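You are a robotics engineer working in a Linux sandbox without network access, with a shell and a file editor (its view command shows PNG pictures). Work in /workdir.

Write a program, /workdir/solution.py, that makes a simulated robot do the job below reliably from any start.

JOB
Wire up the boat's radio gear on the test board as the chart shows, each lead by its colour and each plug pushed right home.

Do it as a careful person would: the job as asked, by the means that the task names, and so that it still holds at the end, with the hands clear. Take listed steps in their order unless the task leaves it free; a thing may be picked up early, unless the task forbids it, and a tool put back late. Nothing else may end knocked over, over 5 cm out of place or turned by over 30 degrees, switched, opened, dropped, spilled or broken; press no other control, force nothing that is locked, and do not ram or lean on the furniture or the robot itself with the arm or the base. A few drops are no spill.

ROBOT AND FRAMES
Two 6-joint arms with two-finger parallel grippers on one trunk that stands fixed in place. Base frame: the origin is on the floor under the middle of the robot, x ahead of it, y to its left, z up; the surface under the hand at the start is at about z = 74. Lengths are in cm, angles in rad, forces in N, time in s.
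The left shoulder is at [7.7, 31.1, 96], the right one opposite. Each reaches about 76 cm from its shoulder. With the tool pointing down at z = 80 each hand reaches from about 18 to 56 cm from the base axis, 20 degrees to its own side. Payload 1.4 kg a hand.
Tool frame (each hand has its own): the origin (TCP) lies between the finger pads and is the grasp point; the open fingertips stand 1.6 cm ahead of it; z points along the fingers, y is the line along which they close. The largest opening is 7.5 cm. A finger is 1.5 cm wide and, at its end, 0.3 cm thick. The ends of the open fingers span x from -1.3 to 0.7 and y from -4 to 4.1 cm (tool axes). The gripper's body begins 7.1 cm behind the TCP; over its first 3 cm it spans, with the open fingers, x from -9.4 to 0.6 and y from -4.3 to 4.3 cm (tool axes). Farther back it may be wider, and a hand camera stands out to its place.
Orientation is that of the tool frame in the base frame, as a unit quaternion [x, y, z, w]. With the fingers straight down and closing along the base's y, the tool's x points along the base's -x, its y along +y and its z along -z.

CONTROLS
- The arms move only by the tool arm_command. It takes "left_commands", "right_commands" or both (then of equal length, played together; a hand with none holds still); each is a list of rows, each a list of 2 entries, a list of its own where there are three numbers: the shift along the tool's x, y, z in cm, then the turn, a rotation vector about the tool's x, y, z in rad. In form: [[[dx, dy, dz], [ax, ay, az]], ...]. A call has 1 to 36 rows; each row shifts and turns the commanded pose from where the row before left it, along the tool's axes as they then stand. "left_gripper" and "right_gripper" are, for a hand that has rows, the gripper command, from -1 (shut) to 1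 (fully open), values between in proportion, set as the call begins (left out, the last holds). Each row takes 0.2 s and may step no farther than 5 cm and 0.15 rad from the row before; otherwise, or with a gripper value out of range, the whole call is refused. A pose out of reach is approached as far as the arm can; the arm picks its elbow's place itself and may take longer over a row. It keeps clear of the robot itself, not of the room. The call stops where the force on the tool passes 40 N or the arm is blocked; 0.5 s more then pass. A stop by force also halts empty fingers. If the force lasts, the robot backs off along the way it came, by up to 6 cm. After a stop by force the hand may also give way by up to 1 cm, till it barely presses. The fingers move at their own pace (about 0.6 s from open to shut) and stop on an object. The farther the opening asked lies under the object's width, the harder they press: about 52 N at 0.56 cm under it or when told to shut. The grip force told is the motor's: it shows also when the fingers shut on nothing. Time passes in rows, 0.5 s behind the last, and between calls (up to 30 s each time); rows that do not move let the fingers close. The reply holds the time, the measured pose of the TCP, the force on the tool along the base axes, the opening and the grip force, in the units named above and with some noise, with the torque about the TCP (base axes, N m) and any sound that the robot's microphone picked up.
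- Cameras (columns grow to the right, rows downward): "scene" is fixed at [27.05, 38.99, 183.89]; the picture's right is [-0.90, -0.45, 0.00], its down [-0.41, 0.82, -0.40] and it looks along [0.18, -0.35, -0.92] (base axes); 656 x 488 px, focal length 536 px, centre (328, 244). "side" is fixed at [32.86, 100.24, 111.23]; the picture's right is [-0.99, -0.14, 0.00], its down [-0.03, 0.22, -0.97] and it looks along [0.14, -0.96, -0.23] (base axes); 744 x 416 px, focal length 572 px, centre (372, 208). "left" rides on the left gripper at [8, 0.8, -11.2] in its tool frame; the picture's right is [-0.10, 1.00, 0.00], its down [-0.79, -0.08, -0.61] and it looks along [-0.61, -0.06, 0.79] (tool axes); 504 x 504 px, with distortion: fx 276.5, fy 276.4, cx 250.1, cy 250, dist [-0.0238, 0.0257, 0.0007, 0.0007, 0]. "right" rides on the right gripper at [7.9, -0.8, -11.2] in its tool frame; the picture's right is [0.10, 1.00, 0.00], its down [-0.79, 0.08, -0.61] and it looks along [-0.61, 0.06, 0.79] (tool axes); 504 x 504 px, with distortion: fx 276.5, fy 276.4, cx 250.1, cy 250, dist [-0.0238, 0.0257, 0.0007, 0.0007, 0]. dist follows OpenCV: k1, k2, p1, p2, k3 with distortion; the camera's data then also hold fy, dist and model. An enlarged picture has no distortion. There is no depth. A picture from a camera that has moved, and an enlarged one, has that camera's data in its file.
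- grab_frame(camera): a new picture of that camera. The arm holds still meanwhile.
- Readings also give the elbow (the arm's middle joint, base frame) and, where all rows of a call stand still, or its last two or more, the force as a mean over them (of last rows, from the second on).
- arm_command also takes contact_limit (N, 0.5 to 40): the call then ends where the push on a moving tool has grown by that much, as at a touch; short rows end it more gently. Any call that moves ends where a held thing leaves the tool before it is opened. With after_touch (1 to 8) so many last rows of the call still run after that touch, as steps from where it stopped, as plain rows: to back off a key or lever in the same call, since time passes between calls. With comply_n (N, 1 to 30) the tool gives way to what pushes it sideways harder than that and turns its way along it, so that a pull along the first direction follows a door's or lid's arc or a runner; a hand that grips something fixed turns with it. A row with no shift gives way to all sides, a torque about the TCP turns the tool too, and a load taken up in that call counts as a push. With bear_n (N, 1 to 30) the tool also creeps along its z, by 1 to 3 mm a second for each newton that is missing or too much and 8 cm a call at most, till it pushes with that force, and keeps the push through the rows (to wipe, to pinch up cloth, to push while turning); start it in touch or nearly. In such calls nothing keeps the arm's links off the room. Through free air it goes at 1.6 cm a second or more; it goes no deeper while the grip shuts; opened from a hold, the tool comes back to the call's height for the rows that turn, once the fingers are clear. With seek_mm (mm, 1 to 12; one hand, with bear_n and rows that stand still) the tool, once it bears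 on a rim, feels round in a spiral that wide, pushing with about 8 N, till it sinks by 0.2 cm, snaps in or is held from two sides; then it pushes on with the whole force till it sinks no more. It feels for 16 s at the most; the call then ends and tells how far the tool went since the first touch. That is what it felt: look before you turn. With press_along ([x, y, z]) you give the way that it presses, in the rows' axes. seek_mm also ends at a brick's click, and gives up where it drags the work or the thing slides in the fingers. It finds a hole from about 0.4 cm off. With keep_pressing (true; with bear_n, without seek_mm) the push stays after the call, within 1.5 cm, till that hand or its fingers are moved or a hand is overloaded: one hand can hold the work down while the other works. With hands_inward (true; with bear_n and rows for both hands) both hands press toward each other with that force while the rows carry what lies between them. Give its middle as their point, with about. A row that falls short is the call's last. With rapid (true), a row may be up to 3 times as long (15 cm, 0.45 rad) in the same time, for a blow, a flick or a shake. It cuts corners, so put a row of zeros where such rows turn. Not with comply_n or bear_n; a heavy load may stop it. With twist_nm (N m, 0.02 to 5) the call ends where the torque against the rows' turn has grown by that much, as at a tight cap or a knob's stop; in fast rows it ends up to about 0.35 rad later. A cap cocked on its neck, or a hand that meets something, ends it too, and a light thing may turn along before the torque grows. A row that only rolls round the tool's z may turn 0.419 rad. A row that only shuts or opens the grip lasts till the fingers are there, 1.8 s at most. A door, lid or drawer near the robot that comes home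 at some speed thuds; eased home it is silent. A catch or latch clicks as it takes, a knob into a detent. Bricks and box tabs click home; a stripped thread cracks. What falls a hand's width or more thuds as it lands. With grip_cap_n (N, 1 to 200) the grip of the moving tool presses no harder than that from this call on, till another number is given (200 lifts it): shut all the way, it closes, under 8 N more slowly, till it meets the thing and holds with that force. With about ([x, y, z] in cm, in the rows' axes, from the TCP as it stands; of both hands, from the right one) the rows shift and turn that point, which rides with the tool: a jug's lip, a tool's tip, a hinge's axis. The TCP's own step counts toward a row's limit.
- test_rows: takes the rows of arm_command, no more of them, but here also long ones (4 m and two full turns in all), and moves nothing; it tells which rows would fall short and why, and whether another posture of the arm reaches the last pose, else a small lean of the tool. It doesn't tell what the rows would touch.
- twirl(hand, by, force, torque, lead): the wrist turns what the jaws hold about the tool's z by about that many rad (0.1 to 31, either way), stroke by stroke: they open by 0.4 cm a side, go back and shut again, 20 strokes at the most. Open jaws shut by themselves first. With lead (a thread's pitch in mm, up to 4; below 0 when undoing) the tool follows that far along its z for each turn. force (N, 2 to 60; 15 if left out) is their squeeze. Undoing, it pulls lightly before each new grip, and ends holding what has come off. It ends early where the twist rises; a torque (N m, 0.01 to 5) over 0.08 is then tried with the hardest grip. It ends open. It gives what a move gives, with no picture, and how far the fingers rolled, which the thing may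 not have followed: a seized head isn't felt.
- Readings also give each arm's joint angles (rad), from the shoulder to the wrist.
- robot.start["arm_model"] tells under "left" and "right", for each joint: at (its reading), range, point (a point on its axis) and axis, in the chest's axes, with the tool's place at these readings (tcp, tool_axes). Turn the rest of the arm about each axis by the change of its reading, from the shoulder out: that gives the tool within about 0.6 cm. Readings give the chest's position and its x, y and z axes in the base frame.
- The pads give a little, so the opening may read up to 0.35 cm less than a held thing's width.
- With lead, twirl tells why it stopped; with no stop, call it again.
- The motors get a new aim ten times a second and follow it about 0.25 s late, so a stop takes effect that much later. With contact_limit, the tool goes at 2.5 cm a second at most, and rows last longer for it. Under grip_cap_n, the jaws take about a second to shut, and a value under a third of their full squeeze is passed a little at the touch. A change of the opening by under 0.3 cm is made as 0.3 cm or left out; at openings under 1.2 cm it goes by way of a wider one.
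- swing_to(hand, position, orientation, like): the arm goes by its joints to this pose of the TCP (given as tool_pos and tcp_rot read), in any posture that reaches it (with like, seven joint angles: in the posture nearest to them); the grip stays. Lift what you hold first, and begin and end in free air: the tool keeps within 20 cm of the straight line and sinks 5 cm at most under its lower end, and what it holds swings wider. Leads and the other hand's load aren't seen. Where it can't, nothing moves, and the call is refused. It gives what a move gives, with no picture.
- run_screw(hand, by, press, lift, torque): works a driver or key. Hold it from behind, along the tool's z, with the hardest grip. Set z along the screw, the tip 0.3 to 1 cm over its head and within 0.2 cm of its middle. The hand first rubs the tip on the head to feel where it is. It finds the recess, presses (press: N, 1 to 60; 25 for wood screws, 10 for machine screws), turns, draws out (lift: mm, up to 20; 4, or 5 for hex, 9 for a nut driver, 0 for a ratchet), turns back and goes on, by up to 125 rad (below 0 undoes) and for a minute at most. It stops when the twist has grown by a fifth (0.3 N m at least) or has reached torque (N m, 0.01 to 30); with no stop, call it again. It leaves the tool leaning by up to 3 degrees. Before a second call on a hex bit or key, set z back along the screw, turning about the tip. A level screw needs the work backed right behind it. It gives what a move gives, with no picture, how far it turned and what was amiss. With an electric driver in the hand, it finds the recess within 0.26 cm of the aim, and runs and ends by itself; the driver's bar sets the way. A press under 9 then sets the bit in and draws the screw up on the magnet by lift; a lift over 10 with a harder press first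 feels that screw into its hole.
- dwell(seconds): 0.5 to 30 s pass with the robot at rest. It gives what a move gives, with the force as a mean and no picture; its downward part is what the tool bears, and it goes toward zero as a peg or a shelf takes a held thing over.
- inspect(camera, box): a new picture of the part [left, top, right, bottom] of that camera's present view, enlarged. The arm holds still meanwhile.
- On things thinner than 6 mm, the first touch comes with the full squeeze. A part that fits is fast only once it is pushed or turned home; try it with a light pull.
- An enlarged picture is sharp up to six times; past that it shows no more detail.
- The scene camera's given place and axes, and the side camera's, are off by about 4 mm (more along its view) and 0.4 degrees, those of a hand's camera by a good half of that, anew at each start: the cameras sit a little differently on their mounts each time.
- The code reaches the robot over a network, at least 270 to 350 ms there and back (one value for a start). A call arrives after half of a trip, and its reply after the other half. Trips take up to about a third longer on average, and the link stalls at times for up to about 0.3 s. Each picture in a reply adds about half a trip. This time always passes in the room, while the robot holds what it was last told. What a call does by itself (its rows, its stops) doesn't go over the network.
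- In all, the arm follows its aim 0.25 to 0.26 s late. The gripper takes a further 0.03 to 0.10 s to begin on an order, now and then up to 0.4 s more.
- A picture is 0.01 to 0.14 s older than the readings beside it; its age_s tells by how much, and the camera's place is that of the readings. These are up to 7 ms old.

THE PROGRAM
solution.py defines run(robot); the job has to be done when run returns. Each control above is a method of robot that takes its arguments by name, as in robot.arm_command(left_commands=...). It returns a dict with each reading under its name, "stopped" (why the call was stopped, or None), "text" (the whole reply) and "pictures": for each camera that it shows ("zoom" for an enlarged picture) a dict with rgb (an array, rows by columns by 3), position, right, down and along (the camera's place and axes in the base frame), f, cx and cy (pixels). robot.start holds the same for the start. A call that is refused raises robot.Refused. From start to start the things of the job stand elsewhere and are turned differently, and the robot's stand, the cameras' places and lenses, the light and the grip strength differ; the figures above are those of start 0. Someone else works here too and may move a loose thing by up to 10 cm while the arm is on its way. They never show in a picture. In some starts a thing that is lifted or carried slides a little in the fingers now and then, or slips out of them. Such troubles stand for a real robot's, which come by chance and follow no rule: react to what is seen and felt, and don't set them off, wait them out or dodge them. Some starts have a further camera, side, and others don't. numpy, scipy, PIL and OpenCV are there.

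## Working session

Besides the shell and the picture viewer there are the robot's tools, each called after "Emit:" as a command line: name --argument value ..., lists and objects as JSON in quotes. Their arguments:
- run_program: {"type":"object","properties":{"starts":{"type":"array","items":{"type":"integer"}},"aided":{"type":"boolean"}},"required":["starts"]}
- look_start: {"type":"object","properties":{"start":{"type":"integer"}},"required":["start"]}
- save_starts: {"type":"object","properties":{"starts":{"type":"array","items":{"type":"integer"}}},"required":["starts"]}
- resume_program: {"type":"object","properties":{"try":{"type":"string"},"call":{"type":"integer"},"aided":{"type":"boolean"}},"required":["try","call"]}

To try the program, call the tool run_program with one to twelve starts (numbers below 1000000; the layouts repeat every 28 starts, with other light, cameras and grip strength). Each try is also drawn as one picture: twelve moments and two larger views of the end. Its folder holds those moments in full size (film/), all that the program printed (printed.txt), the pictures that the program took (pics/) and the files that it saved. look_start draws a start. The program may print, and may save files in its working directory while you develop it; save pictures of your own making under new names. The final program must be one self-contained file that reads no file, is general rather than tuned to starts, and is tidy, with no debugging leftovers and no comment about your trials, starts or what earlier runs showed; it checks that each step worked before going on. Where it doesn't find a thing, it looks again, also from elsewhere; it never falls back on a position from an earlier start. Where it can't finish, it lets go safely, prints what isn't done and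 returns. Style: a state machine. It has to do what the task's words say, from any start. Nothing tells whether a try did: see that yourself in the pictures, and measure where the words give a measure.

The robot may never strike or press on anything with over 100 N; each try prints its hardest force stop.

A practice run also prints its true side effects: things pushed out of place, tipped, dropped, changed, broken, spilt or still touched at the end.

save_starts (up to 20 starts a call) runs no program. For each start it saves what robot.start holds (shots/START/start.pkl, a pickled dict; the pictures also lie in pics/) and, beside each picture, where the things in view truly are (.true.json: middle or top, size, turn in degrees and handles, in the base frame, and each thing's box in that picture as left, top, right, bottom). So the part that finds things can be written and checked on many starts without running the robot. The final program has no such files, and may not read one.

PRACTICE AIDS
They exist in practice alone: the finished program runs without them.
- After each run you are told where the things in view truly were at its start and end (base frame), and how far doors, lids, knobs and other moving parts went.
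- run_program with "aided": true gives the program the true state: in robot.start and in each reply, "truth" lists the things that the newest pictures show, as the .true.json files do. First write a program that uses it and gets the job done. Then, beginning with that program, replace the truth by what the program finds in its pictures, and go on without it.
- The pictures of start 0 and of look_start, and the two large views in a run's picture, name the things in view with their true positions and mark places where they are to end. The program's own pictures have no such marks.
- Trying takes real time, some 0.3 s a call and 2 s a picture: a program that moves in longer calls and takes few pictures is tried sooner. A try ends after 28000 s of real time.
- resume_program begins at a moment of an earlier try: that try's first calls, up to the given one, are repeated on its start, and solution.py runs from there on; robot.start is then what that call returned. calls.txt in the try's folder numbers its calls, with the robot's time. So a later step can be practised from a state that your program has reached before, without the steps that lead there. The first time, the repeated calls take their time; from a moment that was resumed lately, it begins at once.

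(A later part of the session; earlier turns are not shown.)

```bash
cd /workdir && mkdir -p v && cat > /tmp/a.py <<'E'
import pickle, json, numpy as np, cv2
from PIL import Image
for cam,cols in (('scene',3),):
  for g in range(0,28,6):
    ims=[]
    for i in range(g,min(g+6,28)):
        s=pickle.load(open(f'shots/{i}/start.pkl','rb'))
        im=s['pictures'][cam]['rgb'].copy()
        im=cv2.resize(im,(656,488))
        cv2.putText(im,str(i),(5,25),0,1,(255,255,0),2)
        ims.append(im)
    while len(ims)<6: ims.append(ims[0]*0)
    Image.fromarray(np.vstack([np.hstack(ims[:3]),np.hstack(ims[3:])])).save(f'v/{cam}{g}.png')
for i in range(28):
    s=pickle.load(open(f'shots/{i}/start.pkl','rb'))
    t=json.load(open(f'shots/{i}/pics/000_scene.true.json'))['things']
    print(i,list(s['pictures']),s['pictures']['scene']['rgb'].shape,s['pictures']['scene']['position'],s['pictures']['scene']['f'],s['pictures']['left']['rgb'].shape,s['pictures']['left']['f'],s['left_tool_pos'],s['right_tool_pos'],s['chest position'])
    for x in t:
        if 'plug' in x['name'] or 'board' in x['name'] or 'tray' in x['name']: print('    ',x['name'],x['centre'],x['size'],x['yaw'])
E
python3 /tmp/a.py
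```

```text
0 ['scene', 'right', 'left', 'side'] (488, 656, 3) [ 27.05  38.99 183.89] 535.9 (504, 504, 3) 276.5 [26.58, 46.16, 97.7] [31.25, -12.1, 98.06] [0.01, -0.0, 95.99]
     green plug [37.0, 25.7, 74.6] [1.2, 1.2, 5.0] 85.0
     green plug [73.4, 22.2, 74.6] [1.2, 1.2, 5.0] -96.0
     blue plug [45.1, 17.7, 74.6] [1.2, 1.2, 5.0] -1.0
     blue plug [44.6, -18.9, 74.6] [1.2, 1.2, 5.0] 179.0
     yellow plug [39.1, 19.8, 74.6] [1.2, 1.2, 4.6] -6.0
     yellow plug [35.1, -21.1, 74.6] [1.2, 1.2, 4.6] 174.0
     red plug [37.4, -31.5, 74.6] [1.2, 1.2, 4.6] 78.0
     red plug [72.8, -38.7, 74.6] [1.2, 1.2, 4.6] -102.0
     scrap tray [38.5, 41.0, 75.4] [12.0, 9.0, 2.8] -90.0
     radio test board [55.9, -2.4, 80.3] [53.0, 10.1, 12.5] -83.0
1 ['scene', 'right', 'left', 'side'] (488, 656, 3) [ 34.39  69.82 165.  ] 627.8 (504, 504, 3) 276.5 [26.39, 45.77, 97.77] [30.51, -13.33, 98.0] [0.02, -0.01, 95.99]
     green plug [36.1, 32.0, 74.6] [1.2, 1.2, 5.0] 84.0
     green plug [72.5, 28.3, 74.6] [1.2, 1.2, 5.0] -96.0
     blue plug [43.3, 23.7, 74.6] [1.2, 1.2, 5.0] 3.0
     blue plug [45.0, -12.8, 74.6] [1.2, 1.2, 5.0] -177.0
     yellow plug [37.6, 20.1, 74.6] [1.2, 1.2, 4.6] 9.0
     yellow plug [44.0, -20.6, 74.6] [1.2, 1.2, 4.6] -171.0
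     red plug [35.8, -33.1, 74.6] [1.2, 1.2, 4.6] 83.0
     red plug [71.7, -37.7, 74.6] [1.2, 1.2, 4.6] -97.0
     scrap tray [38.5, 41.0, 75.4] [12.0, 9.0, 2.8] -90.0
2 ['scene', 'right', 'left', 'side'] (488, 656, 3) [ -0.34  61.74 123.29] 605.2 (504, 504, 3) 276.5 [27.43, 0.36, 98.3] [34.71, -26.73, 98.12] [0.01, 0.0, 96.02]
     green plug [40.5, 17.2, 74.6] [1.2, 1.2, 5.0] 83.0
     green plug [76.9, 13.0, 74.6] [1.2, 1.2, 5.0] -97.0
     blue plug [26.4, -2.3, 74.6] [1.2, 1.2, 5.0] 27.0
     blue plug [38.0, -35.1, 74.6] [1.2, 1.2, 5.0] 173.0
     yellow plug [35.6, 4.7, 74.6] [1.2, 1.2, 4.6] 19.0
     yellow plug [29.9, -32.3, 74.6] [1.2, 1.2, 4.6] -143.0
     red plug [36.3, -54.5, 74.6] [1.2, 1.2, 4.6] 100.0
     red plug [71.8, -48.1, 74.6] [1.2, 1.2, 4.6] -80.0
     radio test board [53.1, -15.7, 80.2] [53.0, 10.1, 12.5] -88.0
     scrap tray [33.5, 26.0, 75.4] [12.0, 9.0, 2.8] -90.0
3 ['scene', 'right', 'left', 'side'] (488, 656, 3) [ -7.03  77.31 106.92] 670.4 (504, 504, 3) 276.5 [26.73, 45.72, 101.74] [29.52, -15.41, 102.62] [-0.02, 0.0, 96.0]
     green plug [39.4, 25.9, 74.6] [1.2, 1.2, 5.0] 98.0
     green plug [75.6, 31.2, 74.6] [1.2, 1.2, 5.0] -82.0
     blue plug [45.2, 11.9, 74.6] [1.2, 1.2, 5.0] 1.0
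     blue plug [45.6, -24.7, 74.6] [1.2, 1.2, 5.0] -179.0
     yellow plug [40.9, 18.8, 74.6] [1.2, 1.2, 4.6] -2.0
     yellow plug [39.8, -22.3, 74.6] [1.2, 1.2, 4.6] 178.0
     red plug [41.5, -36.9, 74.6] [1.2, 1.2, 4.6] 107.0
     red plug [76.0, -26.2, 74.6] [1.2, 1.2, 4.6] -73.0
     scrap tray [38.5, 41.0, 75.4] [12.0, 9.0, 2.8] -90.0
4 ['scene', 'right', 'left', 'side'] (488, 656, 3) [ -4.33  67.35 118.26] 599.2 (504, 504, 3) 276.5 [26.69, 6.9, 98.03] [32.31, -22.98, 100.0] [-0.0, 0.01, 96.01]
     green plug [35.5, 20.0, 74.6] [1.2, 1.2, 5.0] 89.0
     green plug [72.1, 19.5, 74.6] [1.2, 1.2, 5.0] -91.0
     blue plug [37.9, 8.9, 74.6] [1.2, 1.2, 5.0] -2.0
     blue plug [36.6, -27.7, 74.6] [1.2, 1.2, 5.0] 178.0
     yellow plug [31.8, 4.6, 74.6] [1.2, 1.2, 4.6] -1.0
     yellow plug [31.0, -36.5, 74.6] [1.2, 1.2, 4.6] 179.0
     red plug [35.8, -35.8, 74.6] [1.2, 1.2, 4.6] 88.0
     red plug [71.9, -37.3, 74.6] [1.2, 1.2, 4.6] -92.0
     radio test board [52.4, -10.2, 80.3] [53.0, 10.1, 12.5] -89.0
     scrap tray [33.5, 31.0, 75.4] [12.0, 9.0, 2.8] -90.0
5 ['scene', 'right', 'left', 'side'] (488, 656, 3) [ 15.15  72.68 136.39] 618.0 (504, 504, 3) 276.5 [26.26, 6.85, 98.24] [33.75, -20.54, 98.01] [0.01, -0.0, 96.01]
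     green plug [33.2, 23.4, 74.6] [1.2, 1.2, 5.0] 91.0
     green plug [69.8, 23.9, 74.6] [1.2, 1.2, 5.0] -89.0
     blue plug [36.4, 8.7, 74.6] [1.2, 1.2, 5.0] 0.0
     blue plug [36.2, -27.9, 74.6] [1.2, 1.2, 5.0] 180.0
     yellow plug [45.1, 19.5, 74.6] [1.2, 1.2, 4.6] -3.0
     yellow plug [42.8, -21.6, 74.6] [1.2, 1.2, 4.6] 177.0
     red plug [38.9, -34.2, 74.6] [1.2, 1.2, 4.6] 96.0
     red plug [74.8, -30.4, 74.6] [1.2, 1.2, 4.6] -84.0
     radio test board [55.4, -4.9, 80.3] [53.0, 10.1, 12.5] -93.0
     scrap tray [33.5, 36.0, 75.4] [12.0, 9.0, 2.8] -90.0
6 ['scene', 'right', 'left', 'side'] (488, 656, 3) [  0.14  62.77 119.47] 620.0 (504, 504, 3) 276.5 [27.55, 1.29, 98.34] [31.3, -24.41, 100.23] [-0.0, -0.01, 96.0]
     green plug [42.0, 13.1, 74.6] [1.2, 1.2, 5.0] 95.0
     green plug [78.4, 16.3, 74.6] [1.2, 1.2, 5.0] -85.0
     blue plug [43.3, -3.7, 74.6] [1.2, 1.2, 5.0] 0.0
     blue plug [43.3, -40.3, 74.6] [1.2, 1.2, 5.0] -180.0
     yellow plug [42.2, 5.8, 74.6] [1.2, 1.2, 4.6] -8.0
     yellow plug [36.4, -34.9, 74.6] [1.2, 1.2, 4.6] 172.0
     red plug [34.9, -51.1, 74.6] [1.2, 1.2, 4.6] 101.0
     radio test board [57.1, -14.2, 80.2] [53.0, 10.1, 12.5] -81.0
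     scrap tray [38.5, 26.0, 75.4] [12.0, 9.0, 2.8] -90.0
7 ['scene', 'right', 'left', 'side'] (488, 656, 3) [ -8.48  81.39 115.37] 669.6 (504, 504, 3) 276.5 [27.79, 43.36, 97.67] [29.45, -15.75, 97.97] [-0.0, 0.01, 96.0]
     green plug [33.3, 21.1, 74.6] [1.2, 1.2, 5.0] 95.0
     green plug [69.8, 24.0, 74.6] [1.2, 1.2, 5.0] -85.0
     blue plug [40.4, 14.9, 74.6] [1.2, 1.2, 5.0] -3.0
     blue plug [38.6, -21.7, 74.6] [1.2, 1.2, 5.0] 177.0
     yellow plug [36.1, 12.1, 74.6] [1.2, 1.2, 4.6] -9.0
     yellow plug [29.4, -28.5, 74.6] [1.2, 1.2, 4.6] 171.0
     red plug [30.0, -34.1, 74.6] [1.2, 1.2, 4.6] 81.0
     red plug [65.7, -39.9, 74.6] [1.2, 1.2, 4.6] -99.0
     scrap tray [33.5, 36.0, 75.4] [12.0, 9.0, 2.8] -90.0
8 ['scene', 'right', 'left', 'side'] (488, 656, 3) [ 23.73  81.58 117.94] 654.5 (504, 504, 3) 276.5 [31.59, 10.48, 98.19] [28.72, -16.88, 102.25] [-0.0, 0.01, 96.01]
     green plug [37.3, 19.9, 74.6] [1.2, 1.2, 5.0] 93.0
     green plug [73.8, 21.5, 74.6] [1.2, 1.2, 5.0] -87.0
     blue plug [29.1, 12.9, 74.6] [1.2, 1.2, 5.0] 2.0
     blue plug [38.4, -21.8, 74.6] [1.2, 1.2, 5.0] -169.0
     yellow plug [31.9, 20.4, 74.6] [1.2, 1.2, 4.6] 9.0
     yellow plug [33.0, -20.8, 74.6] [1.2, 1.2, 4.6] -172.0
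     red plug [35.1, -37.8, 74.6] [1.2, 1.2, 4.6] 92.0
     red plug [71.3, -36.5, 74.6] [1.2, 1.2, 4.6] -88.0
     radio test board [51.9, -6.9, 80.3] [53.0, 10.1, 12.5] -100.0
     scrap tray [33.5, 36.0, 75.4] [12.0, 9.0, 2.8] -90.0
9 ['scene', 'right', 'left', 'side'] (488, 656, 3) [ 78.2   54.27 162.93] 542.9 (504, 504, 3) 276.5 [27.62, 43.56, 97.64] [29.29, -15.83, 98.02] [0.01, 0.01, 95.99]
     green plug [33.7, 21.6, 74.6] [1.2, 1.2, 5.0] 97.0
     green plug [70.0, 26.0, 74.6] [1.2, 1.2, 5.0] -83.0
     blue plug [41.5, 11.0, 74.6] [1.2, 1.2, 5.0] -11.0
     blue plug [37.2, -25.2, 74.6] [1.2, 1.2, 5.0] 174.0
     yellow plug [40.4, 19.7, 74.6] [1.2, 1.2, 4.6] -8.0
     yellow plug [41.0, -21.0, 74.6] [1.2, 1.2, 4.6] 178.0
     red plug [39.6, -39.3, 74.6] [1.2, 1.2, 4.6] 104.0
     scrap tray [33.5, 36.0, 75.4] [12.0, 9.0, 2.8] -90.0
10 ['scene', 'right', 'left', 'side'] (488, 656, 3) [  8.04  67.57 140.84] 668.7 (504, 504, 3) 276.5 [31.21, 11.53, 98.09] [29.56, -15.4, 100.89] [0.01, 0.0, 96.01]
     green plug [29.7, 27.0, 74.6] [1.2, 1.2, 5.0] 83.0
     green plug [66.0, 22.7, 74.6] [1.2, 1.2, 5.0] -97.0
     blue plug [36.6, 4.5, 74.6] [1.2, 1.2, 5.0] 6.0
     blue plug [40.3, -31.9, 74.6] [1.2, 1.2, 5.0] -174.0
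     yellow plug [31.9, 9.2, 74.6] [1.2, 1.2, 4.6] -4.0
     yellow plug [28.7, -31.8, 74.6] [1.2, 1.2, 4.6] 176.0
     red plug [29.3, -39.7, 74.6] [1.2, 1.2, 4.6] 91.0
     red plug [65.4, -38.8, 74.6] [1.2, 1.2, 4.6] -89.0
     scrap tray [33.5, 36.0, 75.4] [12.0, 9.0, 2.8] -90.0
     radio test board [53.6, -6.3, 80.2] [53.0, 10.1, 12.5] -97.0
11 ['scene', 'right', 'left', 'side'] (488, 656, 3) [ 21.58  82.42 114.18] 620.9 (504, 504, 3) 276.5 [25.58, 8.87, 101.97] [29.8, -14.58, 97.97] [0.0, 0.01, 95.98]
     green plug [29.4, 26.2, 74.6] [1.2, 1.2, 5.0] 89.0
     green plug [66.0, 25.3, 74.6] [1.2, 1.2, 5.0] -91.0
     blue plug [38.1, 19.4, 74.6] [1.2, 1.2, 5.0] 3.0
     blue plug [40.0, -17.2, 74.6] [1.2, 1.2, 5.0] -177.0
     yellow plug [29.1, 11.0, 74.6] [1.2, 1.2, 4.6] -3.0
     yellow plug [27.3, -30.1, 74.6] [1.2, 1.2, 4.6] 177.0
     red plug [30.7, -40.3, 74.6] [1.2, 1.2, 4.6] 99.0
     red plug [66.4, -34.6, 74.6] [1.2, 1.2, 4.6] -81.0
     radio test board [50.8, -6.2, 80.2] [53.0, 10.1, 12.5] -93.0
     scrap tray [33.5, 36.0, 75.4] [12.0, 9.0, 2.8] -90.0
12 ['scene', 'right', 'left', 'side'] (488, 656, 3) [ -3.7   69.62 111.18] 603.1 (504, 504, 3) 276.5 [26.04, 8.88, 102.71] [27.89, -18.53, 102.27] [0.01, -0.01, 95.99]
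     green plug [36.6, 24.4, 74.6] [1.2, 1.2, 5.0] 80.0
     green plug [72.7, 18.3, 74.6] [1.2, 1.2, 5.0] -100.0
     blue plug [38.2, 12.9, 74.6] [1.2, 1.2, 5.0] -1.0
     blue plug [37.3, -23.7, 74.6] [1.2, 1.2, 5.0] 179.0
     yellow plug [32.8, 15.4, 74.6] [1.2, 1.2, 4.6] -2.0
     yellow plug [31.1, -25.7, 74.6] [1.2, 1.2, 4.6] 178.0
     red plug [32.7, -37.6, 74.6] [1.2, 1.2, 4.6] 82.0
     red plug [68.5, -42.5, 74.6] [1.2, 1.2, 4.6] -98.0
     radio test board [50.5, -8.1, 80.2] [53.0, 10.1, 12.5] -98.0
     scrap tray [33.5, 36.0, 75.4] [12.0, 9.0, 2.8] -90.0
13 ['scene', 'right', 'left', 'side'] (488, 656, 3) [ 10.92  99.19 108.64] 670.4 (504, 504, 3) 276.5 [24.78, 48.29, 101.26] [25.65, -9.21, 101.71] [0.01, 0.01, 96.0]
     green plug [35.3, 36.3, 74.6] [1.2, 1.2, 5.0] 82.0
     green plug [71.5, 31.4, 74.6] [1.2, 1.2, 5.0] -98.0
     blue plug [48.3, 18.7, 74.6] [1.2, 1.2, 5.0] -5.0
     blue plug [44.9, -17.7, 74.6] [1.2, 1.2, 5.0] 175.0
     yellow plug [38.5, 28.2, 74.6] [1.2, 1.2, 4.6] -3.0
     yellow plug [36.7, -12.9, 74.6] [1.2, 1.2, 4.6] 177.0
     red plug [43.9, -27.6, 74.6] [1.2, 1.2, 4.6] 82.0
     red plug [79.7, -32.7, 74.6] [1.2, 1.2, 4.6] -98.0
     scrap tray [38.5, 46.0, 75.4] [12.0, 9.0, 2.8] -90.0
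14 ['scene', 'right', 'left', 'side'] (488, 656, 3) [ 43.29  87.93 108.02] 670.4 (504, 504, 3) 276.5 [29.89, 39.69, 97.79] [31.44, -28.88, 97.94] [0.0, 0.0, 96.01]
     green plug [36.7, 13.8, 74.6] [1.2, 1.2, 5.0] 90.0
     green plug [73.3, 13.7, 74.6] [1.2, 1.2, 5.0] -90.0
     blue plug [42.8, 6.4, 74.6] [1.2, 1.2, 5.0] -1.0
     blue plug [42.3, -30.2, 74.6] [1.2, 1.2, 5.0] 179.0
     yellow plug [39.7, -0.4, 74.6] [1.2, 1.2, 4.6] -5.0
     yellow plug [36.1, -41.3, 74.6] [1.2, 1.2, 4.6] 175.0
     red plug [41.4, -54.4, 74.6] [1.2, 1.2, 4.6] 104.0
     scrap tray [38.5, 26.0, 75.4] [12.0, 9.0, 2.8] -90.0
15 ['scene', 'right', 'left', 'side'] (488, 656, 3) [ 18.26  92.91 109.39] 643.1 (504, 504, 3) 276.5 [30.6, 12.81, 98.19] [26.6, -6.97, 97.94] [-0.0, -0.01, 96.01]
     green plug [30.3, 37.3, 74.6] [1.2, 1.2, 5.0] 87.0
     green plug [66.9, 35.2, 74.6] [1.2, 1.2, 5.0] -93.0
     blue plug [35.9, 16.1, 74.6] [1.2, 1.2, 5.0] 10.0
     blue plug [42.2, -20.0, 74.6] [1.2, 1.2, 5.0] -170.0
     yellow plug [29.8, 19.8, 74.6] [1.2, 1.2, 4.6] -3.0
     yellow plug [27.9, -21.3, 74.6] [1.2, 1.2, 4.6] 177.0
     red plug [33.1, -28.5, 74.6] [1.2, 1.2, 4.6] 83.0
     red plug [68.9, -33.1, 74.6] [1.2, 1.2, 4.6] -97.0
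     radio test board [53.5, 1.9, 80.2] [53.0, 10.1, 12.5] -96.0
     scrap tray [33.5, 46.0, 75.4] [12.0, 9.0, 2.8] -90.0
16 ['scene', 'right', 'left', 'side'] (488, 656, 3) [ 24.83  87.1  110.34] 584.3 (504, 504, 3) 276.5 [31.65, 10.79, 98.23] [30.54, -13.7, 101.31] [0.0, -0.0, 96.0]
     green plug [40.8, 25.7, 74.6] [1.2, 1.2, 5.0] 91.0
     green plug [77.3, 26.3, 74.6] [1.2, 1.2, 5.0] -89.0
     blue plug [42.7, 18.4, 74.6] [1.2, 1.2, 5.0] -3.0
     blue plug [41.0, -18.1, 74.6] [1.2, 1.2, 5.0] 177.0
     yellow plug [38.8, 17.1, 74.6] [1.2, 1.2, 4.6] -7.0
     yellow plug [33.8, -23.7, 74.6] [1.2, 1.2, 4.6] 173.0
     red plug [37.4, -30.7, 74.6] [1.2, 1.2, 4.6] 97.0
     red plug [73.1, -25.5, 74.6] [1.2, 1.2, 4.6] -82.0
     radio test board [53.5, -1.6, 80.4] [53.0, 10.1, 12.5] -96.0
     scrap tray [38.5, 41.0, 75.4] [12.0, 9.0, 2.8] -90.0
17 ['scene', 'right', 'left', 'side'] (488, 656, 3) [ 18.07  79.37 124.57] 624.4 (504, 504, 3) 276.5 [25.55, 9.03, 101.63] [32.84, -22.03, 97.95] [0.0, -0.0, 96.0]
     green plug [34.1, 26.5, 74.6] [1.2, 1.2, 5.0] 81.0
     green plug [70.3, 21.0, 74.6] [1.2, 1.2, 5.0] -99.0
     blue plug [42.3, 10.0, 74.6] [1.2, 1.2, 5.0] -6.0
     blue plug [38.7, -26.4, 74.6] [1.2, 1.2, 5.0] 174.0
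     yellow plug [33.1, 10.0, 74.6] [1.2, 1.2, 4.6] -4.0
     yellow plug [30.5, -31.1, 74.6] [1.2, 1.2, 4.6] 176.0
     red plug [38.9, -33.5, 74.6] [1.2, 1.2, 4.6] 78.0
     red plug [74.3, -40.8, 74.6] [1.2, 1.2, 4.6] -102.0
     radio test board [51.9, -4.0, 80.2] [53.0, 10.1, 12.5] -94.0
     scrap tray [33.5, 36.0, 75.4] [12.0, 9.0, 2.8] -90.0
18 ['scene', 'right', 'left', 'side'] (488, 656, 3) [-10.17  69.85 125.45] 630.2 (504, 504, 3) 276.5 [26.06, 7.52, 98.16] [30.17, -13.91, 102.01] [0.01, 0.0, 96.02]
     green plug [29.3, 26.8, 74.6] [1.2, 1.2, 5.0] 96.0
     green plug [65.7, 30.8, 74.6] [1.2, 1.2, 5.0] -84.0
     blue plug [37.2, 15.6, 74.6] [1.2, 1.2, 5.0] 4.0
     blue plug [39.5, -20.9, 74.6] [1.2, 1.2, 5.0] -176.0
     yellow plug [38.0, 23.3, 74.6] [1.2, 1.2, 4.6] 9.0
     yellow plug [44.6, -17.3, 74.6] [1.2, 1.2, 4.6] -171.0
     red plug [31.9, -36.4, 74.6] [1.2, 1.2, 4.6] 95.0
     red plug [67.8, -33.0, 74.6] [1.2, 1.2, 4.6] -85.0
     radio test board [53.5, -1.5, 80.2] [53.0, 10.1, 12.5] -92.0
     scrap tray [33.5, 41.0, 75.4] [12.0, 9.0, 2.8] -90.0
19 ['scene', 'right', 'left', 'side'] (488, 656, 3) [ 11.08  70.29 139.08] 626.7 (504, 504, 3) 276.5 [26.35, 6.12, 98.35] [28.07, -18.05, 101.61] [0.02, 0.01, 96.01]
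     green plug [42.8, 27.4, 74.6] [1.2, 1.2, 5.0] 89.0
     blue plug [43.2, 17.0, 74.6] [1.2, 1.2, 5.0] -1.0
     blue plug [42.7, -19.6, 74.6] [1.2, 1.2, 5.0] 179.0
     yellow plug [34.9, 11.8, 74.6] [1.2, 1.2, 4.6] -3.0
     yellow plug [32.7, -29.3, 74.6] [1.2, 1.2, 4.6] 177.0
     red plug [43.3, -35.4, 74.6] [1.2, 1.2, 4.6] 87.0
     radio test board [54.4, -4.1, 80.2] [53.0, 10.1, 12.5] -90.0
     scrap tray [38.5, 36.0, 75.4] [12.0, 9.0, 2.8] -90.0
20 ['scene', 'right', 'left', 'side'] (488, 656, 3) [ 12.65  89.97 156.12] 670.4 (504, 504, 3) 276.5 [27.06, 0.24, 98.39] [30.94, -24.48, 97.94] [0.0, -0.0, 95.99]
     green plug [35.8, 12.7, 74.6] [1.2, 1.2, 5.0] 95.0
     green plug [72.2, 15.9, 74.6] [1.2, 1.2, 5.0] -85.0
     blue plug [43.4, 9.7, 74.6] [1.2, 1.2, 5.0] 0.0
     blue plug [43.4, -26.9, 74.6] [1.2, 1.2, 5.0] 180.0
     yellow plug [34.5, 4.1, 74.6] [1.2, 1.2, 4.6] 12.0
     yellow plug [42.8, -36.2, 74.6] [1.2, 1.2, 4.6] -168.0
     red plug [43.4, -51.0, 74.6] [1.2, 1.2, 4.6] 100.0
     red plug [79.0, -44.9, 74.6] [1.2, 1.2, 4.6] -80.0
     radio test board [54.9, -14.2, 80.2] [53.0, 10.1, 12.5] -83.0
     scrap tray [38.5, 26.0, 75.4] [12.0, 9.0, 2.8] -90.0
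21 ['scene', 'right', 'left', 'side'] (488, 656, 3) [  1.95  -0.3  148.68] 324.5 (504, 504, 3) 276.5 [26.91, 5.87, 98.15] [28.18, -17.77, 102.34] [-0.01, 0.01, 96.0]
     green plug [29.7, 26.3, 74.6] [1.2, 1.2, 5.0] 89.0
     green plug [66.3, 25.4, 74.6] [1.2, 1.2, 5.0] -91.0
     blue plug [36.6, 15.1, 74.6] [1.2, 1.2, 5.0] 4.0
     blue plug [39.0, -21.4, 74.6] [1.2, 1.2, 5.0] -176.0
     yellow plug [29.9, 13.1, 74.6] [1.2, 1.2, 4.6] -2.0
     yellow plug [28.5, -28.0, 74.6] [1.2, 1.2, 4.6] 178.0
     red plug [35.9, -35.5, 74.6] [1.2, 1.2, 4.6] 96.0
     red plug [71.8, -31.7, 74.6] [1.2, 1.2, 4.6] -84.0
     radio test board [50.2, -7.7, 80.3] [53.0, 10.1, 12.5] -97.0
     scrap tray [33.5, 36.0, 75.4] [12.0, 9.0, 2.8] -90.0
22 ['scene', 'right', 'left', 'side'] (488, 656, 3) [ -5.47  80.31 108.33] 670.4 (504, 504, 3) 276.5 [29.15, 41.42, 97.99] [30.2, -25.42, 97.99] [0.0, -0.0, 96.01]
     green plug [40.0, 14.3, 74.6] [1.2, 1.2, 5.0] 95.0
     green plug [76.5, 17.5, 74.6] [1.2, 1.2, 5.0] -85.0
     blue plug [43.3, 8.3, 74.6] [1.2, 1.2, 5.0] 0.0
     blue plug [43.4, -28.3, 74.6] [1.2, 1.2, 5.0] -180.0
     yellow plug [35.0, 8.1, 74.6] [1.2, 1.2, 4.6] -3.0
     yellow plug [33.1, -33.0, 74.6] [1.2, 1.2, 4.6] 177.0
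     red plug [42.1, -38.6, 74.6] [1.2, 1.2, 4.6] 92.0
     red plug [78.2, -37.4, 74.6] [1.2, 1.2, 4.6] -88.0
     scrap tray [38.5, 31.0, 75.4] [12.0, 9.0, 2.8] -90.0
23 ['scene', 'right', 'left', 'side'] (488, 656, 3) [  3.75  66.18 105.88] 670.4 (504, 504, 3) 276.5 [27.23, 4.23, 98.11] [34.01, -28.63, 98.05] [-0.0, 0.0, 95.99]
     green plug [36.3, 16.3, 74.6] [1.2, 1.2, 5.0] 88.0
     green plug [72.9, 14.9, 74.6] [1.2, 1.2, 5.0] -92.0
     blue plug [43.0, 1.0, 74.6] [1.2, 1.2, 5.0] -2.0
     blue plug [41.4, -35.6, 74.6] [1.2, 1.2, 5.0] 178.0
     yellow plug [38.0, 0.4, 74.6] [1.2, 1.2, 4.6] -4.0
     yellow plug [34.9, -40.7, 74.6] [1.2, 1.2, 4.6] 176.0
     red plug [34.9, -46.5, 74.6] [1.2, 1.2, 4.6] 96.0
     red plug [70.9, -42.9, 74.6] [1.2, 1.2, 4.6] -84.0
     radio test board [52.9, -14.7, 80.2] [53.0, 10.1, 12.5] -86.0
     scrap tray [38.5, 26.0, 75.4] [12.0, 9.0, 2.8] -90.0
24 ['scene', 'right', 'left', 'side'] (488, 656, 3) [ 46.51  87.27 147.94] 644.1 (504, 504, 3) 276.5 [26.48, 46.0, 97.85] [25.52, -9.56, 102.0] [-0.0, -0.02, 96.01]
     green plug [38.5, 31.7, 74.6] [1.2, 1.2, 5.0] 81.0
     green plug [74.7, 26.2, 74.6] [1.2, 1.2, 5.0] -99.0
     blue plug [42.0, 22.1, 74.6] [1.2, 1.2, 5.0] -1.0
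     blue plug [41.3, -14.5, 74.6] [1.2, 1.2, 5.0] 179.0
     yellow plug [36.5, 21.8, 74.6] [1.2, 1.2, 4.6] 2.0
     yellow plug [38.0, -19.3, 74.6] [1.2, 1.2, 4.6] -178.0
     red plug [38.6, -28.2, 74.6] [1.2, 1.2, 4.6] 87.0
     scrap tray [38.5, 41.0, 75.4] [12.0, 9.0, 2.8] -90.0
25 ['scene', 'right', 'left', 'side'] (488, 656, 3) [  4.43  62.52 149.03] 649.5 (504, 504, 3) 276.5 [25.25, 9.68, 100.48] [30.02, -14.11, 98.0] [-0.0, 0.0, 96.0]
     green plug [43.2, 25.1, 74.6] [1.2, 1.2, 5.0] 90.0
     green plug [79.8, 25.2, 74.6] [1.2, 1.2, 5.0] -90.0
     blue plug [35.1, 6.8, 74.6] [1.2, 1.2, 5.0] 12.0
     blue plug [42.7, -29.0, 74.6] [1.2, 1.2, 5.0] -168.0
     yellow plug [35.0, 27.3, 74.6] [1.2, 1.2, 4.6] -1.0
     yellow plug [34.2, -13.9, 74.6] [1.2, 1.2, 4.6] 179.0
     red plug [33.1, -32.4, 74.6] [1.2, 1.2, 4.6] 82.0
     red plug [68.9, -37.5, 74.6] [1.2, 1.2, 4.6] -98.0
     radio test board [54.4, 0.7, 80.4] [53.0, 10.1, 12.5] -91.0
     scrap tray [33.5, 41.0, 75.4] [12.0, 9.0, 2.8] -90.0
26 ['scene', 'right', 'left', 'side'] (488, 656, 3) [ 12.43  74.06 122.44] 646.3 (504, 504, 3) 276.5 [27.1, 5.34, 98.18] [32.37, -23.04, 97.98] [0.01, -0.0, 96.01]
     green plug [42.5, 23.1, 74.6] [1.2, 1.2, 5.0] 83.0
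     blue plug [41.9, 4.2, 74.6] [1.2, 1.2, 5.0] -2.0
     blue plug [40.4, -32.4, 74.6] [1.2, 1.2, 5.0] 178.0
     yellow plug [33.6, 11.9, 74.6] [1.2, 1.2, 4.6] -8.0
     yellow plug [28.0, -28.9, 74.6] [1.2, 1.2, 4.6] 172.0
     red plug [29.5, -42.6, 74.6] [1.2, 1.2, 4.6] 82.0
     red plug [65.3, -47.4, 74.6] [1.2, 1.2, 4.6] -98.0
     radio test board [51.0, -11.6, 80.2] [53.0, 10.1, 12.5] -91.0
     scrap tray [33.5, 31.0, 75.4] [12.0, 9.0, 2.8] -90.0
27 ['scene', 'right', 'left', 'side'] (488, 656, 3) [  4.29  63.73 141.24] 624.4 (504, 504, 3) 276.5 [26.62, 5.35, 98.31] [32.83, -22.07, 100.69] [-0.01, 0.02, 96.0]
     green plug [31.8, 21.9, 74.6] [1.2, 1.2, 5.0] 93.0
     green plug [68.3, 23.5, 74.6] [1.2, 1.2, 5.0] -87.0
     blue plug [35.4, 6.0, 74.6] [1.2, 1.2, 5.0] 13.0
     blue plug [42.3, -30.0, 74.6] [1.2, 1.2, 5.0] -169.0
     yellow plug [38.5, 16.2, 74.6] [1.2, 1.2, 4.6] -8.0
     yellow plug [33.1, -24.5, 74.6] [1.2, 1.2, 4.6] 172.0
     red plug [31.1, -33.1, 74.6] [1.2, 1.2, 4.6] 86.0
     red plug [67.2, -35.4, 74.6] [1.2, 1.2, 4.6] -94.0
     radio test board [53.8, -5.5, 80.2] [53.0, 10.1, 12.5] -96.0
     scrap tray [33.5, 36.0, 75.4] [12.0, 9.0, 2.8] -90.0
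```

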